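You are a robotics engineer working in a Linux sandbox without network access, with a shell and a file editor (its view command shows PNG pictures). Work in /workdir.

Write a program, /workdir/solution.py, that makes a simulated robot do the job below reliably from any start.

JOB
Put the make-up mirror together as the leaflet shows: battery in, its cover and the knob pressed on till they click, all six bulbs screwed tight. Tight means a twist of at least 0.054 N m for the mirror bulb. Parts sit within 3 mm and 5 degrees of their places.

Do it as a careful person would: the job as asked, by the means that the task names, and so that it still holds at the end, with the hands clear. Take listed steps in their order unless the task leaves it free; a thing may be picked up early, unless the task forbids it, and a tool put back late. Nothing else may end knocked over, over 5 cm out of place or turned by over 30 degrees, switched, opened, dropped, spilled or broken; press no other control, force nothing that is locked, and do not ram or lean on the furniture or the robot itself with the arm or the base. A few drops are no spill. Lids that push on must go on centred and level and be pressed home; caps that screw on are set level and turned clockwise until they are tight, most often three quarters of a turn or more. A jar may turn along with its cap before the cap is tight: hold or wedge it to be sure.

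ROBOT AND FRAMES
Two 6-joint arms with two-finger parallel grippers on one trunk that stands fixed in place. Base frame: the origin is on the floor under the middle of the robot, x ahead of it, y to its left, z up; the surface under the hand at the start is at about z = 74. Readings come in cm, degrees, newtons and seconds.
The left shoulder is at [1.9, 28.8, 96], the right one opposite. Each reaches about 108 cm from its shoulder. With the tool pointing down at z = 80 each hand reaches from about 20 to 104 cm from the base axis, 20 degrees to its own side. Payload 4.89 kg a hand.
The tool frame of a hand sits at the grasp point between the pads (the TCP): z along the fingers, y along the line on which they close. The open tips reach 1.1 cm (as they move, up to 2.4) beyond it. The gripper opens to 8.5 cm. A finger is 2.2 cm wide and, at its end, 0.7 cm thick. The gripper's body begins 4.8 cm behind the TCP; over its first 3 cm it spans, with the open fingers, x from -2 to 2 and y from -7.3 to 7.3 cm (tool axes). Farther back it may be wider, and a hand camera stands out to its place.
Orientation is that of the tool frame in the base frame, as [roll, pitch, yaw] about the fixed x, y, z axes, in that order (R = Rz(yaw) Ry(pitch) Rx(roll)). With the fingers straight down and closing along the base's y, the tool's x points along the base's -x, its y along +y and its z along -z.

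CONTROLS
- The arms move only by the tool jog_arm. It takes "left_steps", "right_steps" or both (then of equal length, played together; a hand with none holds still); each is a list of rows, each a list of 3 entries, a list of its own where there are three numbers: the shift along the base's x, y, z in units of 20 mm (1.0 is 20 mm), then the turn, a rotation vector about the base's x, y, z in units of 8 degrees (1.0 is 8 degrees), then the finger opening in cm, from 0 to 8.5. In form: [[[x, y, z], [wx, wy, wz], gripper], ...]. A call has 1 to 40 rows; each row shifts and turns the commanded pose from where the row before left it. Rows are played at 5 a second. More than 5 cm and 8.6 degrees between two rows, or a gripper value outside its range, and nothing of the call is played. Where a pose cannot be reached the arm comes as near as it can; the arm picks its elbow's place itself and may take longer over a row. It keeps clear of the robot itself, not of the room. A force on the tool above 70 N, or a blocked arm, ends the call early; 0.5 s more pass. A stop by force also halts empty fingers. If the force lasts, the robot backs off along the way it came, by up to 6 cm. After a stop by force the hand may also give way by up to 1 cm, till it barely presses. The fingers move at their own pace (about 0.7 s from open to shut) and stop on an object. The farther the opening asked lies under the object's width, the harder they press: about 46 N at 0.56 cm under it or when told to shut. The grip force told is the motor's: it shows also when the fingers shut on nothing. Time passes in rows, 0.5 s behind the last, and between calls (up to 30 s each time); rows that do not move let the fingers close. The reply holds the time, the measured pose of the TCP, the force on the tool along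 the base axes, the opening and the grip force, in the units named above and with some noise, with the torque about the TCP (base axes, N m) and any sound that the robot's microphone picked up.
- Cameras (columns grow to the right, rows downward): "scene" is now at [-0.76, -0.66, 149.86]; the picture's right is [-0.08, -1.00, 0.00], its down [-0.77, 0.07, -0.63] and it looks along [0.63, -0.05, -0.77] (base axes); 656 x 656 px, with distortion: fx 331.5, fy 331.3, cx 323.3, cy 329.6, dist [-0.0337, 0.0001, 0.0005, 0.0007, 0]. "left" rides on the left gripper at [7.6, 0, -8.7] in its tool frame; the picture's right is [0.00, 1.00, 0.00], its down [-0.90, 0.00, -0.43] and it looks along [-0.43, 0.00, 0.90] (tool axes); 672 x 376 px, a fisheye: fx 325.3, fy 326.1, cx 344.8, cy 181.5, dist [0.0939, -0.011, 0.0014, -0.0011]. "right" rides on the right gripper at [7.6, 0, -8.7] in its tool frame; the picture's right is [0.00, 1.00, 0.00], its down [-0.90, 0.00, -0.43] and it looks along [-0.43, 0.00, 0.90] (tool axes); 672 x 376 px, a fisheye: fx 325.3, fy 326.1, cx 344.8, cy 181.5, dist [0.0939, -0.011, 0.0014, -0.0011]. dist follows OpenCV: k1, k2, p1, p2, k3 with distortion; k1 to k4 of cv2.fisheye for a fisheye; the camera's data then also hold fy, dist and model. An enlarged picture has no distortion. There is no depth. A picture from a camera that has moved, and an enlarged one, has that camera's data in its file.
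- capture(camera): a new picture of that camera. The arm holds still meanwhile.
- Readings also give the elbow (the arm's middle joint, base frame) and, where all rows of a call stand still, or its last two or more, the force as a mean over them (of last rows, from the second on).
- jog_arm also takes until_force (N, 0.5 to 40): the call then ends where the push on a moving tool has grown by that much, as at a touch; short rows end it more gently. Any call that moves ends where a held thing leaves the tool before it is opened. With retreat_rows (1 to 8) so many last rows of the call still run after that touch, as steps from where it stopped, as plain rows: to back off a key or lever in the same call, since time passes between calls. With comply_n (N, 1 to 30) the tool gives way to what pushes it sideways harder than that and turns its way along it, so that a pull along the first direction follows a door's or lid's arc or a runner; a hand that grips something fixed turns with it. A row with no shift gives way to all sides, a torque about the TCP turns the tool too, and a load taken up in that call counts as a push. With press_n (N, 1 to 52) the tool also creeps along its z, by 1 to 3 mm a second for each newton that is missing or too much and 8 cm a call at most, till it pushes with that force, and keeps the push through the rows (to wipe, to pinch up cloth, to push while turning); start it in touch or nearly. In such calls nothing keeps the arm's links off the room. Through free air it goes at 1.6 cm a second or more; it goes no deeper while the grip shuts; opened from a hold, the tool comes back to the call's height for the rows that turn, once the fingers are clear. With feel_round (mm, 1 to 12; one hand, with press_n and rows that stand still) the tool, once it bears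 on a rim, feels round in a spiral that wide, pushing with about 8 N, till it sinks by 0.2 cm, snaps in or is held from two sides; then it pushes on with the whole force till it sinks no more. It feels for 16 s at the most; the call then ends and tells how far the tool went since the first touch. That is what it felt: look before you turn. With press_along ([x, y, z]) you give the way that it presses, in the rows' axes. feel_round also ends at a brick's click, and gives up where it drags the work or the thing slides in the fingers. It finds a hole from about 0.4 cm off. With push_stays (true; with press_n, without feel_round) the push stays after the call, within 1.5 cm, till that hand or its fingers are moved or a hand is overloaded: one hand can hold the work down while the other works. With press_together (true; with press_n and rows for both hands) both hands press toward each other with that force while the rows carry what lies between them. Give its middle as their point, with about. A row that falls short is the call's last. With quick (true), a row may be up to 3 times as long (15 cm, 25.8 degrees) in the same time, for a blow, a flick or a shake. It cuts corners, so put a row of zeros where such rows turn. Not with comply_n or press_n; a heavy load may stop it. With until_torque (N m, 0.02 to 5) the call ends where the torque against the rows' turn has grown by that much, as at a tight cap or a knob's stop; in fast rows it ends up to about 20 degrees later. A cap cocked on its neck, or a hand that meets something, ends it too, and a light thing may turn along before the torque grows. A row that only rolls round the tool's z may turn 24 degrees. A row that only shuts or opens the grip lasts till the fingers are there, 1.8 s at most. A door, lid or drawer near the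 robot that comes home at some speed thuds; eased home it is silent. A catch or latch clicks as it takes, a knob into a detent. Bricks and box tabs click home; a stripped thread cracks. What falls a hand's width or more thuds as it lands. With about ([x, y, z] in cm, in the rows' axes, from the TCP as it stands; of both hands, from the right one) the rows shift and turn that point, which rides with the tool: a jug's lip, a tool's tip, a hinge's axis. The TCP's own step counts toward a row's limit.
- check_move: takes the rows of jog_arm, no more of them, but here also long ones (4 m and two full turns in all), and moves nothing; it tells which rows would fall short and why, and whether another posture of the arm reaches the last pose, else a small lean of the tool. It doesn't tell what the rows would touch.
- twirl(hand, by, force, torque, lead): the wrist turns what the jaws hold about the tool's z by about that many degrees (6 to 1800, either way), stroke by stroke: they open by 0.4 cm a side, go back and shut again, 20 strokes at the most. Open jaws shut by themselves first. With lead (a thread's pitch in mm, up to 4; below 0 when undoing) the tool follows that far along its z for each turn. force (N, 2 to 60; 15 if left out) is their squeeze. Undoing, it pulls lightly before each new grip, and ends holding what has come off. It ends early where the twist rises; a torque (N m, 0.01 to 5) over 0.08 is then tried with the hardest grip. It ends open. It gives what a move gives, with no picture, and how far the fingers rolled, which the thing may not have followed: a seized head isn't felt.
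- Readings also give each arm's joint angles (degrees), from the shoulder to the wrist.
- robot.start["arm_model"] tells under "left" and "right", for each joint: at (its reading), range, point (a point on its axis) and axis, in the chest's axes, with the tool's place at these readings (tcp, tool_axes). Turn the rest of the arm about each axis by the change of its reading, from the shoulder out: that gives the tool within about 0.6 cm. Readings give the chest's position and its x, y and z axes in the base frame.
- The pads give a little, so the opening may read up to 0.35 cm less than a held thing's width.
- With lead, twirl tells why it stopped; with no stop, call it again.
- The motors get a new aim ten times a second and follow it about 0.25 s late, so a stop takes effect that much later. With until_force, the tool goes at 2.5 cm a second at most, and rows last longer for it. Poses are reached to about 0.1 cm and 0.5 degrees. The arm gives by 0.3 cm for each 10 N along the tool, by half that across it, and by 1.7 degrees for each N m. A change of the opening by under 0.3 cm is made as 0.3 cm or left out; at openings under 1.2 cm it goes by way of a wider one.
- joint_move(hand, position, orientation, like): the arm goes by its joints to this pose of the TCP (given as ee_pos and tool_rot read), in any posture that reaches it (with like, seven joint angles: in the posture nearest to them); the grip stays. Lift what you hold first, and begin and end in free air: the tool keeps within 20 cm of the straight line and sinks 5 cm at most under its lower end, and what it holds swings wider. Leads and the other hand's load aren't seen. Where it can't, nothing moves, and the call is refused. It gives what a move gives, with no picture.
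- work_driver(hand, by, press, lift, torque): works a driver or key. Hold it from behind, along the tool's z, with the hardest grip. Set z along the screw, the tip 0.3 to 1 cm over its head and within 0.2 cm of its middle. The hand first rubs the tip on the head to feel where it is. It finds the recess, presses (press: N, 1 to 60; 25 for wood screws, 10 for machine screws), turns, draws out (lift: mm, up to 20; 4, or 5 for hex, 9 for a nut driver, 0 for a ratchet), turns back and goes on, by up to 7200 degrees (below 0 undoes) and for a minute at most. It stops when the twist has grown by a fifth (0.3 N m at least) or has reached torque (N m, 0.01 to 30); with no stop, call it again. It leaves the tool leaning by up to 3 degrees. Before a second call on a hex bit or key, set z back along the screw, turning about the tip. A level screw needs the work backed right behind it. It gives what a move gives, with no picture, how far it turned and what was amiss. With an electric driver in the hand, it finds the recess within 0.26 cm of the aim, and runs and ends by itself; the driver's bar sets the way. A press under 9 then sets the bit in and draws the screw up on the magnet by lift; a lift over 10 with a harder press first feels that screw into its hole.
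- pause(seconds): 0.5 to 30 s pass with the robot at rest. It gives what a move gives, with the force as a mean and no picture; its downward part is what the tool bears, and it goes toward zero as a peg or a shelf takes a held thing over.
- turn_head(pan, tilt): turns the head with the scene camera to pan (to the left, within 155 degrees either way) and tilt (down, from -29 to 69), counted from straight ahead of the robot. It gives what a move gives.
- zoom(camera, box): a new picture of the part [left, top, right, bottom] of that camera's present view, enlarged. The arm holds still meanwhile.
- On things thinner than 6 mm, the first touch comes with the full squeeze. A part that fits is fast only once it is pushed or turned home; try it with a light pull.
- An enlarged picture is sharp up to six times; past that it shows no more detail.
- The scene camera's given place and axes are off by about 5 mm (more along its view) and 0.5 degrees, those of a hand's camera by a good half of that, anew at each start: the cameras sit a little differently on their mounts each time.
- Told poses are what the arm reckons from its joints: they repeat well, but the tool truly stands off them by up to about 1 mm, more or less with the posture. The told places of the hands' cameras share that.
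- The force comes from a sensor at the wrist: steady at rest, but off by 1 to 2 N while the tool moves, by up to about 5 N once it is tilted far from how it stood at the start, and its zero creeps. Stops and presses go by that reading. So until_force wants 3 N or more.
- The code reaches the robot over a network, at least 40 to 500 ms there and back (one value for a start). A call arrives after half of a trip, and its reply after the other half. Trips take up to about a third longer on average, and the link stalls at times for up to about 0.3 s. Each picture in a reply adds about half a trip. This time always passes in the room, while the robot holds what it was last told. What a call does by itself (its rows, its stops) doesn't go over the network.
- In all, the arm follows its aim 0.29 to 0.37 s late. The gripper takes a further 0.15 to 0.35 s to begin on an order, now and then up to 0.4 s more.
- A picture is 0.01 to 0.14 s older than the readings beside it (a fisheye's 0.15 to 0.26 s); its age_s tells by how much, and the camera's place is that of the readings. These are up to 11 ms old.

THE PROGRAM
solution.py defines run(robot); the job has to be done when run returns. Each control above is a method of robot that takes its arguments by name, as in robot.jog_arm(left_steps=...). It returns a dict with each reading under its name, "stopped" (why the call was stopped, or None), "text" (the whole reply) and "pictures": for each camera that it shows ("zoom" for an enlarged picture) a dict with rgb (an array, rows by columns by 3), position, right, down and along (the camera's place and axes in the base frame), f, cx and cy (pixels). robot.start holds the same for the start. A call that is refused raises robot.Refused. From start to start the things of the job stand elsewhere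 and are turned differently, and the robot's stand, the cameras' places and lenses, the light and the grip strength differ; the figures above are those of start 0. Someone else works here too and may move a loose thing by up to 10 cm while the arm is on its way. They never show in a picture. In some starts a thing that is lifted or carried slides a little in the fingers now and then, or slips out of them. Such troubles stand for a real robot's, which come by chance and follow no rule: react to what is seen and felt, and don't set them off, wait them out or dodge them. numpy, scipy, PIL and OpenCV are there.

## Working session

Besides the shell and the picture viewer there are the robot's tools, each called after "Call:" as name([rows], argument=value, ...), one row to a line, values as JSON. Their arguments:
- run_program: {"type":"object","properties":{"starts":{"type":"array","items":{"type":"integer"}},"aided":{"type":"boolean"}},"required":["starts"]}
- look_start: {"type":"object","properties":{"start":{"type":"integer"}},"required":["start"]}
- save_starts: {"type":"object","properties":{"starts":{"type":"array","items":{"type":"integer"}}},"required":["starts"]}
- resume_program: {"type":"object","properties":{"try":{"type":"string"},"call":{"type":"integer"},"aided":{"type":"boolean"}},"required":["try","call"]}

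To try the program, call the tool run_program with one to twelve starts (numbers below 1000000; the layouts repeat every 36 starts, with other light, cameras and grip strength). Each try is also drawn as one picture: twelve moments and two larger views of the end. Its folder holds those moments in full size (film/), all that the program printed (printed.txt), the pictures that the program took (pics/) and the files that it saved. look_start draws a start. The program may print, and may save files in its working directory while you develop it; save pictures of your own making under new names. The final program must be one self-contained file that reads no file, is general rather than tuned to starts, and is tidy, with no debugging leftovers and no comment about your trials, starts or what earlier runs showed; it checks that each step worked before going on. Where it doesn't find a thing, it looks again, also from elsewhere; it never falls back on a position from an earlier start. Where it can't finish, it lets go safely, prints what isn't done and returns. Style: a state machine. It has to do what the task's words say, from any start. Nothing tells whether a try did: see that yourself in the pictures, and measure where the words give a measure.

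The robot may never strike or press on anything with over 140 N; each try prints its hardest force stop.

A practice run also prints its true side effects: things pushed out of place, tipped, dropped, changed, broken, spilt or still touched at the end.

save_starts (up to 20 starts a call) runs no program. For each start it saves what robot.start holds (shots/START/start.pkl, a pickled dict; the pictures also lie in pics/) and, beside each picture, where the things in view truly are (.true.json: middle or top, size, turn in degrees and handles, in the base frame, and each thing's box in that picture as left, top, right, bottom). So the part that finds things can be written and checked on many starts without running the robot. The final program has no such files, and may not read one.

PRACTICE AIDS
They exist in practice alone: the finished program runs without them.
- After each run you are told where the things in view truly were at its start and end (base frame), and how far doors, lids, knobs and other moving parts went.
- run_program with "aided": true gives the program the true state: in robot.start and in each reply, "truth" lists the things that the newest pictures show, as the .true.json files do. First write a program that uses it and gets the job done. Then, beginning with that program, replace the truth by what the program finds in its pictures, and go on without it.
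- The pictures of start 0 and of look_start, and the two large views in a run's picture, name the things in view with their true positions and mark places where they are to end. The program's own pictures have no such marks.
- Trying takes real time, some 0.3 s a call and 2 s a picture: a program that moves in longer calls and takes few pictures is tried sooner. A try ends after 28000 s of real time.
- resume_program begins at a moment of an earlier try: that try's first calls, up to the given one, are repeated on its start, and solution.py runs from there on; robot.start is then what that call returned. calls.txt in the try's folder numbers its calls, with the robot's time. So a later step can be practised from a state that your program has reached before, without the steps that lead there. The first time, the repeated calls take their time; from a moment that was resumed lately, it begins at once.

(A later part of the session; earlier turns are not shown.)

```bash
cd /workdir && wc -l dev/src/*.py && cat dev/build.sh && cat dev/src/a_geom.py dev/src/b_kit.py
```

```text
   348 dev/src/a_geom.py
   129 dev/src/b_kit.py
   245 dev/src/c_plan.py
   351 dev/src/d_see.py
   156 dev/src/da_find.py
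   120 dev/src/e_arms.py
   511 dev/src/f_work.py
   204 dev/src/g_job.py
  2064 total
#!/bin/bash
cd /workdir
if [ "$1" = final ]; then cat dev/src/*.py | grep -v '# DEV$' > solution.py; else cat dev/src/*.py dev/note.py > solution.py; fi
python -m py_compile solution.py && wc -l solution.py
"""Puts the make-up mirror together: battery, cover, knob, frame and six bulbs.

Lengths are in cm, angles in degrees, poses are 4 x 4 matrices in the base frame.
"""
from dataclasses import dataclass, field
from itertools import product

import cv2
import numpy as np
from scipy.sparse.csgraph import dijkstra
from scipy.spatial import ConvexHull
from scipy.spatial.transform import Rotation

HANDS = ('left', 'right')
OTHER = {'left': 'right', 'right': 'left'}
X, Y, Z = np.eye(3)


# ---------------------------------------------------------------- poses

def unit(v):
    v = np.asarray(v, float)
    return v / np.maximum(np.linalg.norm(v, axis=-1, keepdims=True), 1e-12)


def motion(delta):
    """Pose from a shift and a rotation vector; takes one or many."""
    delta = np.asarray(delta, float)
    T = np.zeros(delta.shape[:-1] + (4, 4))
    T[..., :3, :3] = Rotation.from_rotvec(delta[..., 3:], degrees=True).as_matrix()
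    T[..., :3, 3] = delta[..., :3]
    T[..., 3, 3] = 1
    return T


def shift(x, y, z):
    return motion([x, y, z, 0, 0, 0])


def turn(axis, angle):
    return motion(np.r_[0, 0, 0, np.multiply(axis, angle)])


def pose_of(point, z_axis, x_hint):
    z = unit(z_axis)
    x = unit(x_hint - z * np.dot(x_hint, z))
    T = shift(*point)
    T[:3, :3] = np.c_[x, np.cross(z, x), z]
    return T


def inverse(T):
    return np.linalg.inv(T)


def moved(T, points):
    """Points given in the frame T, in the frame that T is given in."""
    return np.asarray(points, float) @ np.swapaxes(T[..., :3, :3], -1, -2) + (
        T[:3, 3] if T.ndim == 2 else T[..., None, :3, 3])


def step_between(A, B):
    """Shift and rotation vector, along the base axes, that lead from A to B."""
    spin = Rotation.from_matrix(B[..., :3, :3] @ np.swapaxes(A[..., :3, :3], -1, -2))
    return np.concatenate([B[..., :3, 3] - A[..., :3, 3], spin.as_rotvec(degrees=True)], -1)


def stepped(T, step):
    out = motion(step) @ shift(*-T[:3, 3]) @ T
    out[..., :3, 3] += T[:3, 3]
    return out


def distance(A, B):
    return float(np.linalg.norm(A[:3, 3] - B[:3, 3]))


def angle_between(u, v):
    return float(np.degrees(np.arccos(np.clip(unit(u) @ unit(v), -1, 1))))


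def yaw_of(T):
    return float(np.degrees(np.arctan2(T[1, 0], T[0, 0])))


# ---------------------------------------------------------------- the arms

SIDE = {'left': -1.0, 'right': 1.0}
SHOULDER = {'left': np.array([6.0, 42.0, 96.0]), 'right': np.array([6.0, -42.0, 96.0])}
UPPER_ARM, FOREARM, WRIST_OFFSET, WRIST_LINK, TOOL_LENGTH = 42.5, 39.2, 13.4, 10.0, 24.2
# The joints' ranges, less a margin at their ends and at the stretched elbow.
WORK_RANGE = np.array([[-130, 130], [-85, 106], [9, 162], [-60, 267], [-164, 164], [-168, 168]], float)
PARKS = [np.array([a, -24.0, 82.0, 64.0, 90.0, a]) for a in (-20.0, 10.0, -55.0, 35.0)]


def arm_axes(hand, swing):
    """Directions along and across the plane in which the arm folds."""
    zero = np.zeros_like(swing)
    return (np.stack([np.cos(swing), SIDE[hand] * np.sin(swing), zero], -1),
            np.stack([-np.sin(swing), SIDE[hand] * np.cos(swing), zero], -1))


def in_plane(ahead, pitch):
    return np.sin(pitch)[:, None] * ahead + np.cos(pitch)[:, None] * Z


def forward(hand, q):
    """Tool poses for rows of joint angles, and the two ends of each of the arm's links."""
    swing, lift, bend, nod, wag, roll = np.radians(np.atleast_2d(q)).T
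    ahead, across = arm_axes(hand, swing)
    pitch = lift + bend - nod + np.pi / 2
    shoulder = np.broadcast_to(SHOULDER[hand], ahead.shape)
    elbow = shoulder + UPPER_ARM * in_plane(ahead, lift)
    wrist = elbow + FOREARM * in_plane(ahead, lift + bend)
    link = in_plane(ahead, pitch)
    knee = wrist + WRIST_OFFSET * across
    centre = knee + WRIST_LINK * link
    z = np.cos(wag)[:, None] * across + np.sin(wag)[:, None] * in_plane(ahead, pitch + np.pi / 2)
    x = -np.cos(roll)[:, None] * link - SIDE[hand] * np.sin(roll)[:, None] * np.cross(z, link)
    T = np.zeros((len(z), 4, 4))
    T[:, :3] = np.stack([x, np.cross(z, x), z, centre + TOOL_LENGTH * z], -1)
    T[:, 3, 3] = 1
    links = [(shoulder - 12 * Z, shoulder + 2 * Z),
             (shoulder + 3.8 * across, shoulder + 15.8 * across),
             (shoulder + 13.8 * across, elbow + 13.8 * across),
             (elbow + 2.7 * across, elbow + 14.7 * across),
             (elbow + 0.7 * across, wrist + 0.7 * across),
             (wrist - 1.3 * across, wrist + 12.7 * across),
             (knee - link, centre + link),
             (centre - z, centre + 9 * z)]
    return T, links


def backward(hand, T, wrist_sign):
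    """Joint angles for many tool poses with the wrist bent one way; NaN where out of reach."""
    T = np.reshape(T, (-1, 4, 4))
    z = T[:, :3, 2]
    centre = T[:, :3, 3] - TOOL_LENGTH * z - SHOULDER[hand]
    with np.errstate(invalid='ignore'):
        swing = (np.arctan2(SIDE[hand] * centre[:, 1], centre[:, 0])
                 - np.arcsin(WRIST_OFFSET / np.hypot(centre[:, 0], centre[:, 1])))
        ahead, across = arm_axes(hand, swing)
        wag = wrist_sign * np.arccos(np.clip((z * across).sum(1), -1, 1))
        pitch = np.arctan2(wrist_sign * (z * ahead).sum(1), wrist_sign * z[:, 2]) - np.pi / 2
        out = (centre * ahead).sum(1) - WRIST_LINK * np.sin(pitch)
        up = centre[:, 2] - WRIST_LINK * np.cos(pitch)
        bend = np.arccos((out ** 2 + up ** 2 - UPPER_ARM ** 2 - FOREARM ** 2) / (2 * UPPER_ARM * FOREARM))
    lift = np.arctan2(out, up) - np.arctan2(FOREARM * np.sin(bend), UPPER_ARM + FOREARM * np.cos(bend))
    link = in_plane(ahead, pitch)
    x = T[:, :3, 0]
    roll = np.arctan2(-SIDE[hand] * (x * np.cross(z, link)).sum(1), -(x * link).sum(1))
    q = np.degrees(np.stack([swing, lift, bend, lift + bend + np.pi / 2 - pitch, wag, roll], -1))
    q[:, 3] = (q[:, 3] + 76) % 360 - 76
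    return q


def workable(q):
    with np.errstate(invalid='ignore'):
        return ((q >= WORK_RANGE[:, 0]) & (q <= WORK_RANGE[:, 1])).all(-1)


def tip_reach(opening):
    """How far the fingertips stand out beyond the TCP."""
    return np.sqrt(5.75 ** 2 - (opening / 2 - 0.55) ** 2) - 3.3


LINK_RADII = (6.0, 6.0, 5.0, 5.5, 3.8, 4.0, 4.0, 4.0)
LINK_BALLS = (3, 3, 9, 3, 10, 4, 4, 4)
LINK_OF_BALL = np.repeat(np.arange(8), LINK_BALLS)
BALL_RADII = np.repeat(LINK_RADII, LINK_BALLS)


def link_balls(links):
    return np.concatenate([a[:, None] + np.linspace(0, 1, n)[:, None] * (b - a)[:, None]
                           for (a, b), n in zip(links, LINK_BALLS)], 1)


def gripper_balls(opening):
    """Balls (x, y, z, radius) in the tool frame that wrap fingers, body and camera."""
    tip, pad = tip_reach(opening), opening / 2
    finger = [(x, pad + 0.36, tip - back, 0.52) for x in (-0.75, 0, 0.75) for back in (0.36, 1.2)]
    finger += [(x, pad + 0.65, tip - 2.3, 0.85) for x in (-0.5, 0.5)]
    finger += [(x, pad + 1.1, tip - 3.9, 1.25) for x in (-0.7, 0.7)]
    finger += [(0, pad + 2.3, tip - 4.3, 1.15), (0, pad / 2 + 4.15, tip / 2 - 5.65, 1.3),
               (0, 5.9, -7.0, 1.4), (0, 2.2, -7.0, 2.5), (-4.3, 1.0, -9.2, 1.8), (8.0, 0.9, -9.5, 2.5)]
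    body = [(0, 0, -10.0, 4.35), (0, 0, -13.0, 4.35), (-4.3, 0, -11.0, 1.8),
            (7.6, 0, -11.0, 2.5), (5.2, 0, -12.0, 1.6)]
    finger = np.array(finger)
    return np.vstack([finger, finger * [1, -1, 1, 1], body])


# ---------------------------------------------------------------- keeping clear

def block(centre, size, radius=0.0):
    """A box with rounded edges: its pose, the half sizes of its core and the rounding."""
    return shift(*centre), np.maximum(np.divide(size, 2.0) - radius, 0), radius


def placed(T, blocks):
    return [(T @ pose, half, radius) for pose, half, radius in blocks]


def balls_of(blocks):
    """Balls that stand for blocks while they are carried."""
    balls = []
    for pose, half, radius in blocks:
        grid = [np.linspace(-h, h, int(np.ceil(h / 1.6)) + 1) for h in half]
        balls += [(*point, radius + 0.1) for point in moved(pose, list(product(*grid)))]
    return np.array(balls)


def block_gaps(points, blocks):
    """Distance from each point to the nearest of the blocks."""
    flat = points.reshape(-1, 3).astype(np.float32)
    gaps = np.full(len(flat), np.inf, np.float32)
    for pose, half, radius in blocks:
        over = np.abs((flat - pose[:3, 3].astype(np.float32)) @ pose[:3, :3].astype(np.float32))
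        over -= half.astype(np.float32)
        inside = np.minimum(np.maximum(np.maximum(over[:, 0], over[:, 1]), over[:, 2]), 0)
        np.maximum(over, 0, out=over)
        np.minimum(gaps, np.sqrt(np.einsum('ij,ij->i', over, over)) + inside - np.float32(radius), out=gaps)
    return gaps.reshape(points.shape[:-1])


def ball_gap(a, a_radii, b, b_radii):
    """Smallest gap between two sets of balls, for each row of the first."""
    squares = (a * a).sum(-1)[..., :, None] + (b * b).sum(-1)[..., None, :] - 2 * a @ np.swapaxes(b, -1, -2)
    return (np.sqrt(np.maximum(squares, 0)) - a_radii[:, None] - b_radii).min((-1, -2))


ROBOT_BLOCKS = [block((1.5, 0, 70), (29, 112, 19.6)), block((-9.5, 0, 115), (11, 11, 80), 5.5),
                block((-5, 0, 152), (22, 22, 16), 6)]


class Space:
    """The room that one arm has, with the other arm standing still."""

    def __init__(self, hand, blocks, other_q, opening, load=()):
        self.hand, self.blocks = hand, ROBOT_BLOCKS + blocks
        self.tool = gripper_balls(opening)
        if load:
            balls = balls_of(load)
            balls[:, 3] += 0.06 * np.linalg.norm(balls[:, :3], axis=1)      # it may tilt between the pads
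            self.tool = np.vstack([self.tool, balls])
        T, links = forward(OTHER[hand], other_q)
        gripper = gripper_balls(8.5)
        self.other = np.vstack([link_balls(links)[0], moved(T[0], gripper[:, :3])])
        self.other_radii = np.r_[BALL_RADII, gripper[:, 3]]

    def gaps(self, q):
        """Spare room at each row of joint angles; below zero the arm comes too close."""
        T, links = forward(self.hand, q)
        arm = link_balls(links)
        balls = np.concatenate([arm, moved(T, self.tool[:, :3])], 1)
        radii = np.r_[BALL_RADII, self.tool[:, 3]]
        link = np.r_[LINK_OF_BALL, np.full(len(self.tool), 8)]

        def own(near, far):
            return ball_gap(balls[:, near], radii[near], balls[:, far], radii[far])

        free = link >= 2
        room = block_gaps(balls[:, free], self.blocks) - (radii + 1.6 * (link < 8))[free]
        return np.min([room.min(1), own(link >= 5, link <= 2) - 3.3,
                       own(link == 8, (link == 3) | (link == 4)) - 2.0,
                       ball_gap(balls, radii, self.other, self.other_radii) - 3.5], 0)

    def rate(self, stations, wrist_sign, slack=0.0):
        """For sequences of tool poses (n, k, 4, 4): the least spare room, and the joint angles."""
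        n, k = stations.shape[:2]
        q = backward(self.hand, stations, wrist_sign).reshape(n, k, 6)
        with np.errstate(invalid='ignore'):
            good = (workable(q) & (np.abs(q[..., 4]) > 7)).all(1)
            good &= (np.abs(np.diff(q, axis=1)) < 60).all((1, 2))
        room = np.full(n, -np.inf)
        for i in range(k):
            if good.any():
                gaps = self.gaps(q[good, i]) + slack
                room[good] = gaps if i == 0 else np.minimum(room[good], gaps)
                good &= room >= 0
        return room, q

    def route(self, start, goal):
        """Joint angles to pass through, in straight lines, from start to goal; None if there is no way."""
        ends = np.array([start, goal])
        end_room = np.minimum(self.gaps(ends) - 0.15, 1.0)
        if end_room[1] < -0.6:
            return None
        if self.line_is_free(start, goal, end_room):
            return ends
        rng = np.random.default_rng(0)
        for spread in (12, 28, 50):
            nodes = np.vstack([ends, self.waypoints(ends, spread, rng)])
            room = np.r_[end_room, np.ones(len(nodes) - 2)]
            tcp = forward(self.hand, nodes)[0][:, :3, 3]
            cost = (np.linalg.norm((nodes[:, None] - nodes) * [1, 1, 1, 0.5, 0.5, 0.3], axis=-1)
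                    + np.linalg.norm(tcp[:, None] - tcp, axis=-1) + 4)
            known = set()
            for _ in range(400):
                length, before = dijkstra(cost, indices=1, return_predecessors=True)
                if not np.isfinite(length[0]):
                    break
                chain = [0]
                while chain[-1] != 1:
                    chain.append(before[chain[-1]])
                for i, j in zip(chain, chain[1:]):
                    if (i, j) not in known and not self.line_is_free(nodes[i], nodes[j], room[[i, j]]):
                        cost[i, j] = cost[j, i] = np.inf
                        break
                    known.add((i, j))
                else:
                    return nodes[chain]
        return None

    def way_out(self, q, narrower):
        """The nearest joint angles above or behind these that are free in a narrower space too, or None."""
        T = forward(self.hand, q)[0][0]
        homeward = unit((SHOULDER[self.hand] - T[:3, 3]) * (1, 1, 0))
        ways = sorted(product((0, 2, 4, 7, 11), (0, 3, 6), (0, 0.7)), key=lambda way: way[0] * (1 + way[2]) + way[1])
        tools = np.array([shift(*(up * (Z + home * homeward))) @ T @ shift(0, 0, -back) for up, back, home in ways])
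        nodes = np.vstack([q, backward(self.hand, tools[1:], np.sign(q[4]))])
        nodes = nodes[workable(nodes)]
        nodes = nodes[np.abs(nodes - q).max(1) < 45]
        room = np.array([min(self.gaps(q)[0] - 0.15, 0.3), 0.3])
        clear = nodes[narrower.gaps(nodes) > 0.3] if len(nodes) else []
        return next((node for node in clear if self.line_is_free(q, node, room)), None)

    def waypoints(self, ends, spread, rng):
        """Free postures above and behind the two ends, and around the line between them."""
        found = [PARKS[0]]
        for q, T in zip(ends, forward(self.hand, ends)[0]):
            near = [shift(0, 0, up) @ T @ shift(0, 0, -back) for up in (0, 4, 10, 22) for back in (0, 5, 12)]
            found += list(backward(self.hand, np.array(near[1:]), np.sign(q[4])))
        share = rng.uniform(0, 1, (120, 1)) + rng.normal(0, spread / 100, (120, 6))
        around = ends[0] + np.clip(share, 0, 1) * (ends[1] - ends[0])
        around += rng.normal(0, spread, (120, 6)) * [0.6, 0.5, 0.6, 1, 1, 1] - [0, spread / 3, 0, 0, 0, 0]
        nodes = np.vstack([found, around])
        nodes = nodes[workable(nodes)]
        nodes = nodes[np.abs(nodes[:, 4]) > 16]
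        return nodes[self.gaps(nodes) > 1.2][:70]

    def line_is_free(self, a, b, end_room):
        travel = np.abs(b - a) @ [1.5, 1.4, 1.0, 0.5, 0.4, 0.25]
        share = np.linspace(0, 1, int(travel / 2.0) + 3)
        # The room asked for grows from what the ends have to a full centimetre.
        wanted = np.minimum(np.minimum(end_room[0] + 0.08 * travel * share,
                                       end_room[1] + 0.08 * travel * (1 - share)), 1.0)
        q = a + share[:, None] * (b - a)
        return all((self.gaps(q[part]) >= wanted[part]).all() for part in (slice(2, None, 5), slice(None)))


# ---------------------------------------------------------------- the kit
# Board: origin on its top under the foot, x to the right, y to the back.
# Foot: origin in the middle of its top face.  Frame: origin in the middle of its body, z out of the glass.
# Bulb: origin in the middle of the globe, z away from the thread.  Other parts: origin in their middle.

TABLE_Z, BOARD_Z = 74.0, 74.8
FOOT_HEIGHT = 1.6
BOARD_MIDDLE, BOARD_SIZE = np.array([-1.0, -4.0]), np.array([72.0, 32.0])
RINGS = [(x, y) for y in (6.5, -2.0) for x in (15.5, 23.0, 30.5)]
RING_HEIGHT = 1.4
SOCKETS = [(x, y) for y in (-7.8, 0.0, 7.8) for x in (-7.6, 7.6)]
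SOCKET_MOUTH = 2.1
BULB_TIP, BULB_COLLAR = 3.65, 2.45
SIZE = {'battery': (6.2, 3.2, 2.0), 'cover': (7.75, 4.7, 2.5), 'knob': (2.6, 2.6, 1.7)}
RESTING_HEIGHT = {'battery': 1.0, 'cover': 1.25, 'knob': 0.85, 'bulb': 1.7, 'frame': 0.9, 'foot': FOOT_HEIGHT}
FOOT_ON_BOARD = shift(0, 0, FOOT_HEIGHT)
FRAME_IN_CRADLE = shift(-24.5, -1.0, 3.3)
SEAT = {'battery': shift(-4, -3, 1.2), 'cover': shift(-4, -3, 1.25), 'knob': shift(6, -3, 1.15),
        'frame': shift(0, 3.5, 18.5) @ turn(X, 90)}
LEAFLET_FACE = shift(0, -9.3, 0) @ turn(X, 60)
STEM_WIDTH = 4.0
LEANS = (0, 7, 14, 21)  # how far off its axis a standing bulb may be taken
LOOK_BACK = 5.5         # how far behind a grasp the hand stops to look

BLOCKS = {
    'board': [block((*BOARD_MIDDLE, -5), (*BOARD_SIZE, 10)), block((0, 0, -10.8), (400, 400, 20)),
              block((0, 70, 60), (400, 44, 200)), block((-90, 40, 60), (50, 140, 200)),
              block((-24.5, -1, 1.6), (23, 22, 3.2))]
    + [block((-24.5 + x, -13.1, 1.6), (1.6, 1.2, 3.2)) for x in (-5.3, 5.3)]
    + [block((x, y, 0), (2.5, 2.5, 2 * RING_HEIGHT + 0.3), 0.9) for x, y in RINGS],
    'foot': [block((0, 0, -0.8), (20, 13.5, 1.6), 0.6), block((0, 3.5, 1.8), (5.3, 3.0, 3.6)),
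             block((-4, -3, 0.4), (7, 3.9, 0.8)), block((6, -3, 0.5), (0.6, 0.6, 1.0))],
    'frame': [block((0, 0, 0), (20, 23, 1.8), 0.3), block((0, -15, 0), (STEM_WIDTH, 7, 1.8))]
    + [block((x, y, 1.3), (2.4, 2.4, 1.6), 0.8) for x, y in SOCKETS],
    'leaflet': placed(LEAFLET_FACE, [block((0, 14.85, -1.4), (42.8, 30.2, 3.2)), block((0, 10, -4), (42.8, 20, 8))])
    + [block((0, 6, 10), (42.8, 8, 20)), block((0, 7, 13.2), (42.8, 3.4, 26.5))],
    'battery': [block((0, 0, 0), SIZE['battery'], 0.2)],
    'cover': [block((0, 0, 0), SIZE['cover'], 0.2)],
    'knob': [block((0, 0, 0), SIZE['knob'], 0.7)],
    'bulb': [block((0, 0, 0), (3.4, 3.4, 4.2), 1.7), block((0, 0, -2.0), (1.9, 1.9, 1.9), 0.95),
             block((0, 0, -3.0), (1.3, 1.3, 1.3), 0.65)],
}
# Ways of turning a part that leave it the same.
SAME = {'battery': [turn(Z, a) for a in (0, 180)], 'cover': [turn(Z, a) for a in (0, 180)],
        'knob': [turn(Z, a) for a in range(0, 360, 20)], 'bulb': [turn(Z, a) for a in range(0, 360, 15)],
        'frame': [np.eye(4)], 'foot': [np.eye(4)]}


@dataclass(eq=False)
class Thing:
    kind: str
    pose: np.ndarray
    place: object = None    # None while loose, else 'seat', ('ring', index) or ('socket', index)
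    fast: bool = False      # clicked home or screwed tight
    lost: bool = False      # no longer where its pose says


@dataclass
class Grasp:
    tool: np.ndarray        # the tool's pose in the part's frame
    width: float
    dislike: float
    look: np.ndarray = None     # the tool's pose for a last look at the part

    def __post_init__(self):
        if self.look is None:
            self.look = self.tool @ shift(0, 0, -LOOK_BACK)


def pinch(point, down, across, tilt, width, beyond, dislike):
    """Pads closing along `across` on `point`, the tips `beyond` it, the fingers tilted off `down`."""
    tool = pose_of(point, down, np.cross(across, down)) @ turn(Y, tilt)
    return Grasp(tool @ shift(0, 0, beyond - tip_reach(width)), width, dislike)


def flat_grasps(kind, tips_above_bottom, sides):
    """Grasps from above that leave the part's lower rim free."""
    grasps = []
    for (across, width, dislike), tilt, higher in product(sides, (0, -12, 12, -25, 25), (0, 0.35)):
        lowest = tips_above_bottom + higher - SIZE[kind][2] / 2
        point = (0, 0, lowest + 1.1 * abs(np.sin(np.radians(tilt))))
        grasps.append(pinch(point, -Z, across, tilt, width, 0, dislike + abs(tilt) / 30 + 2 * higher))
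    return grasps


def lying_bulb_grasps(bulb):
    """Grasps of the globe from above; those slanting toward the thread can stand the bulb up."""
    side = unit(np.cross(bulb[2, :3], Z))
    grasps = []
    for slant, lean, beyond in product((40, 32, 48, 56, 64, 90, 115), (0, -15, 15, -30, 30), (1.0, 0.65)):
        across = turn(Z, lean)[:3, :3] @ side
        dislike = abs(slant - 42) / 40 + abs(lean) / 30 + (1 - beyond)
        grasps.append(pinch((0, 0, 0), -Z, across, -slant, 3.4, beyond, dislike))
        if slant > 50:
            grasps.append(pinch((0, 0, 0), -Z, -across, slant, 3.4, beyond, dislike + 2))
    return grasps


def stem_grasps():
    """Grasps of the frame; only with the stem in the middle of the pads does it not sag between them."""
    grasps = []
    for tilt, beyond in product((15, 20, 25, 10, 5, 2.5, 0), (2.05, 1.3, 0.35)):
        point = (0, -13.05 - tilt / 60, 0)
        grasp = pinch(point, -Z, X, -tilt, STEM_WIDTH, beyond, abs(tilt - 15) / 20 + 4 * (beyond < 2))
        grasp.look = pinch(point, -Z, X, 8, STEM_WIDTH, beyond, 0).look
        grasps.append(grasp)
    return grasps


def grasps_for(kind, pose):
    if kind == 'battery':
        return flat_grasps(kind, 1.05, [(Y, 3.2, 0), (-Y, 3.2, 0), (X, 6.2, 1), (-X, 6.2, 1)])
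    if kind == 'cover':
        return flat_grasps(kind, 1.05, [(Y, 4.7, 0), (-Y, 4.7, 0)])
    if kind == 'knob':
        return flat_grasps(kind, 0.45, [(T[:3, 0], 2.6, 0) for T in SAME[kind]])
    if kind == 'frame':
        return stem_grasps()
    if kind == 'foot':
        return [pinch((0, 3.5, 2.6), -Z, way * across, tilt, width, 1.9, abs(tilt) / 30 + dislike)
                for (across, width, dislike), way, tilt in product([(Y, 3.0, 0), (X, 5.3, 1)], (1, -1), (0, -15, 15))]
    if pose[2, 2] > 0.9:
        return [pinch((0, 0, 0), -Z, T[:3, 1], -lean, 3.4, 2.0, lean / 5) for lean in LEANS for T in SAME[kind]]
    return lying_bulb_grasps(pose)


AXIAL_GRASP = pinch((0, 0, 0), -Z, Y, 0, 3.4, 2.0, 0).tool
```

```bash
cd /workdir && cat dev/src/c_plan.py
```

```text
# ---------------------------------------------------------------- choosing arm, grasp and posture

JAW_PLAY = 1.5          # how much wider than a part the jaws open
LIFT = 2.5
SLACK = 0.2             # how much of the planned room may be lost to what the close look shows
FRAME_DROPS = (0.3, 0.9, 1.5)   # heights over its seat at which the frame may be let go
STROKE_STEP = 15.0
TWIRL_ROOM = 120.0      # the least turn that the wrist needs to twirl
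UNSEEN_TABLE = block((90, 0, 52), (140, 300, 100))


@dataclass
class Goal:
    """Where a part is to be let go, in the frame of the thing that takes it, and how far above that it hovers."""
    base: Thing
    offset: np.ndarray
    place: object = None
    hover: float = 2.0
    dislike: float = 0.0

    @property
    def pose(self):
        return self.base.pose @ self.offset


@dataclass
class Transfer:
    hand: str
    park: np.ndarray    # joint angles of the other arm
    grasp: Grasp
    sign: float         # the way that the wrist is bent
    goal: Goal
    cost: float


@dataclass
class Stroke:
    hand: str
    park: np.ndarray
    sign: float
    start: float        # the bulb's clockwise angle in its socket when the turn begins
    length: float


def opening_for(width):
    return min(width + JAW_PLAY, 8.5)


def pick_stations(source, grasps):
    return source @ np.array([[grasp.tool, grasp.tool @ shift(0, 0, -2.5), grasp.look] for grasp in grasps])


def put_stations(goals, tools):
    """Where the hand lets go, hovers and backs off to, for goals and the tool's poses in the part's frame."""
    tools = np.array([goal.pose for goal in goals]) @ tools
    raised = tools.copy()
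    raised[:, 2, 3] += [goal.hover for goal in goals]
    return np.stack([tools, raised, tools @ shift(0, 0, -3.5)], 1)


def in_socket(frame, index, depth=BULB_TIP - BULB_COLLAR):
    """Pose of a bulb whose tip is that deep in a socket; by default right home."""
    return frame @ shift(*SOCKETS[index], SOCKET_MOUTH + BULB_TIP - depth)


def strain(room, sign, q):
    """How little a posture is liked: for lack of room, a flipped wrist or a stretched elbow."""
    cost = 3 * np.clip(0.4 - room, 0, 0.4) + 0.3 * (sign < 0) + np.clip(40 - np.nan_to_num(q[:, 2]), 0, 40) / 30
    return np.where(room >= 0, cost, np.inf)


def effort(q, other_q):
    return np.nan_to_num(np.abs(q - other_q)) @ np.array([3, 3, 3, 2, 2, 1.5]) / 1000


def postures(space, stations, slack=0.0):
    """Cost, wrist sign and first joint angles for each sequence of tool poses."""
    room, q = space.rate(stations, 1.0, slack)
    sign = np.ones(len(room))
    rest = np.flatnonzero(room < 0)
    if len(rest):
        room[rest], q[rest] = space.rate(stations[rest], -1.0, slack)
        sign[rest] = -1
    return strain(room, sign, q[:, 0]), sign, q[:, 0]


class Scene:
    """What is known of the things on the table, and what the arms can do among them."""

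    def __init__(self):
        self.things = []

    def every(self, kind):
        return [thing for thing in self.things if thing.kind == kind]

    def one(self, kind):
        return next(iter(self.every(kind)), None)

    def at(self, place):
        return next((thing for thing in self.things if thing.place == place), None)

    def riders(self, thing):
        """The parts that are mounted on a thing and go where it goes."""
        bulbs = [bulb for bulb in self.every('bulb') if bulb.place and bulb.place[0] == 'socket']
        seated = [part for part in self.things if part.place == 'seat']
        return {'frame': bulbs, 'foot': seated + bulbs}.get(thing.kind, [])

    def update(self, thing, pose):
        for rider in self.riders(thing):
            rider.pose = pose @ inverse(thing.pose) @ rider.pose
        thing.pose, thing.lost = pose, False

    def blocks(self, *without):
        without = [*without, *(rider for thing in without if thing for rider in self.riders(thing))]
        return [b for thing in self.things if thing not in without for b in placed(thing.pose, BLOCKS[thing.kind])]

    def blockers(self, *without):
        return [(thing.pose, SHAPE[thing.kind]) for thing in self.things if thing not in without]

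    def clutter(self):
        """A block over the table in which something may lie that is not known."""
        board = self.one('board')
        return placed(board.pose, [block((0, 0, 0), (130, 70, 12.4))]) if board else [UNSEEN_TABLE]

    def has_room(self, kind, pose, gap, *without):
        balls = balls_of(placed(pose, BLOCKS[kind]))
        return (block_gaps(balls[:, :3], self.blocks(*without)) - balls[:, 3]).min() > gap

    # -- goals

    def ring_pose(self, index):
        return self.one('board').pose @ shift(*RINGS[index], RING_HEIGHT + BULB_COLLAR)

    def free_rings(self, bulb):
        return [i for i in range(len(RINGS)) if self.has_room('bulb', self.ring_pose(i), 0.2, self.one('board'), bulb)]

    def ring_goals(self, rings):
        return [Goal(self.one('board'), shift(*RINGS[i], RING_HEIGHT + BULB_COLLAR) @ T, ('ring', i), 2.2)
                for i in rings for T in SAME['bulb']]

    def seat_goals(self, kind):
        foot = self.one('foot')
        if kind == 'frame':
            return [Goal(foot, shift(0, 0, drop) @ SEAT[kind], 'seat', 4.9 - drop, drop) for drop in FRAME_DROPS]
        return [Goal(foot, SEAT[kind] @ T, 'seat', 2.4) for T in SAME[kind]]

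    def resting_goals(self, thing):
        """Free level places on the board and the table, the nearest first, with the part turned in several ways."""
        board = self.one('board')
        if thing.kind == 'frame':
            return [Goal(board, FRAME_IN_CRADLE, hover=3.0)]
        if thing.kind == 'foot':
            return [Goal(board, FOOT_ON_BOARD)]
        lying = np.eye(4)
        if thing.kind == 'bulb':
            lying = turn(X, 90) @ turn(Z, 90 - np.degrees(np.arctan2(thing.pose[2, 1], thing.pose[2, 0])))
        spots = [(x, y, 0) for x in range(-10, 31, 8) for y in (-15, -11)]
        spots += [(x, y, TABLE_Z - BOARD_Z) for x in (42, 48) for y in range(-12, 19, 7)]
        offsets = [shift(x, y, z + RESTING_HEIGHT[thing.kind]) @ turn(Z, angle) @ lying
                   for (x, y, z), angle in product(spots, range(0, 360, 45))]
        goals = [Goal(board, offset) for offset in offsets
                 if self.has_room(thing.kind, shift(0, 0, 1) @ board.pose @ offset, 0.5, thing)]
        return sorted(goals, key=lambda goal: distance(goal.pose, thing.pose))

    # -- plans

    def transfer(self, thing, goals, hands=HANDS, parks=PARKS[:1], source=None):
        """The best way for one hand to take a thing to one of the goals, or None."""
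        source = thing.pose if source is None else source
        grasps = grasps_for(thing.kind, source) if goals else []
        blocks = self.blocks(thing)
        best = None
        for park, hand, width in product(parks, hands, sorted({grasp.width for grasp in grasps})):
            if best and park is not best.park:
                break
            group = [grasp for grasp in grasps if grasp.width == width]
            space = Space(hand, blocks, park, opening_for(width))
            cost, sign, q = postures(space, pick_stations(source, group))
            cost += [grasp.dislike for grasp in group]
            order = [i for i in np.argsort(cost) if np.isfinite(cost[i])]
            for first in range(0, len(order), 6):
                if best and best.cost < cost[order[first]] + 0.3:
                    break
                index, ends = map(list, zip(*product(order[first:first + 6], goals)))
                total, _, put_q = postures(space, put_stations(ends, np.array([group[i].tool for i in index])))
                total += cost[index] + [goal.dislike for goal in ends] + effort(put_q, q[index])
                k = int(np.argmin(total))
                if np.isfinite(total[k]) and (best is None or total[k] < best.cost):
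                    best = Transfer(hand, park, group[index[k]], sign[index[k]], ends[k], total[k])
        return best

    def relay(self, thing, goals):
        """A transfer to a resting place from which the thing can be taken to one of the goals, or None."""
        places = self.resting_goals(thing)
        for first in range(0, len(places), 16):
            batch = places[first:first + 16]
            while step := self.transfer(thing, batch):
                if self.transfer(thing, goals, source=step.goal.pose):
                    return step
                batch = [goal for goal in batch if goal is not step.goal]
        return None

    def stroke(self, frame, index, hand, park, tool, held=None, slack=0.0):
        """The longest clockwise turn that a hand can give a bulb at a socket of the frame so placed.

        `tool` is the tool's pose in the bulb's frame.
        """
        bulbs = [b for i in range(len(SOCKETS)) if i != index for b in placed(in_socket(frame, i), BLOCKS['bulb'])]
        blocks = self.blocks(self.one('frame'), held) + placed(frame, BLOCKS['frame']) + bulbs
        space = Space(hand, blocks, park, opening_for(3.4))
        angles = np.arange(0, 720, STROKE_STEP)
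        rolled = motion([(0, 0, 0, 0, 0, -angle) for angle in angles]) @ tool
        stations = np.stack([in_socket(frame, index, depth) @ rolled for depth in (-1.5, 1.2)], 1)
        best = Stroke(hand, park, 1.0, 0.0, 0.0)
        for sign in (1.0, -1.0):
            room, q = space.rate(stations, sign, slack)
            joined = (room[1:] >= 0) & (room[:-1] >= 0) & (np.abs(np.diff(q[:, 0], axis=0)).max(1) < 2 * STROKE_STEP)
            run = max(np.split(angles, np.flatnonzero(~joined) + 1), key=len)
            if run[-1] - run[0] > best.length:
                best = Stroke(hand, park, sign, run[0], run[-1] - run[0])
        return best

    def screwing(self, frame, index, hands=HANDS):
        """The hand and posture with the most room to twirl a bulb in that socket, or None."""
        for park in PARKS:
            best = max((self.stroke(frame, index, hand, park, AXIAL_GRASP) for hand in hands), key=lambda s: s.length)
            if best.length >= TWIRL_ROOM:
                return best
        return None

    def sockets_in_reach(self, foot):
        return all(self.screwing(foot @ SEAT['frame'], index) for index in range(len(SOCKETS)))

    def better_foot_place(self):
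        """A place close to the foot's own from which all six sockets of the standing frame are in reach."""
        board, foot = self.one('board'), self.one('foot')
        for angle, (x, y) in product((0, 10, -10, 24, -24), [(0, 4.2), (2, 3.7), (-2, 3.7), (4.2, 0), (-4.2, 0),
                                                             (0, -4.2), (0, 0)]):
            goal = Goal(board, FOOT_ON_BOARD @ shift(x, y, 0) @ turn(Z, angle))
            if (self.has_room('foot', shift(0, 0, 0.8) @ goal.pose, 0.2, foot)
                    and self.sockets_in_reach(goal.pose)):
                return goal
        return None
```

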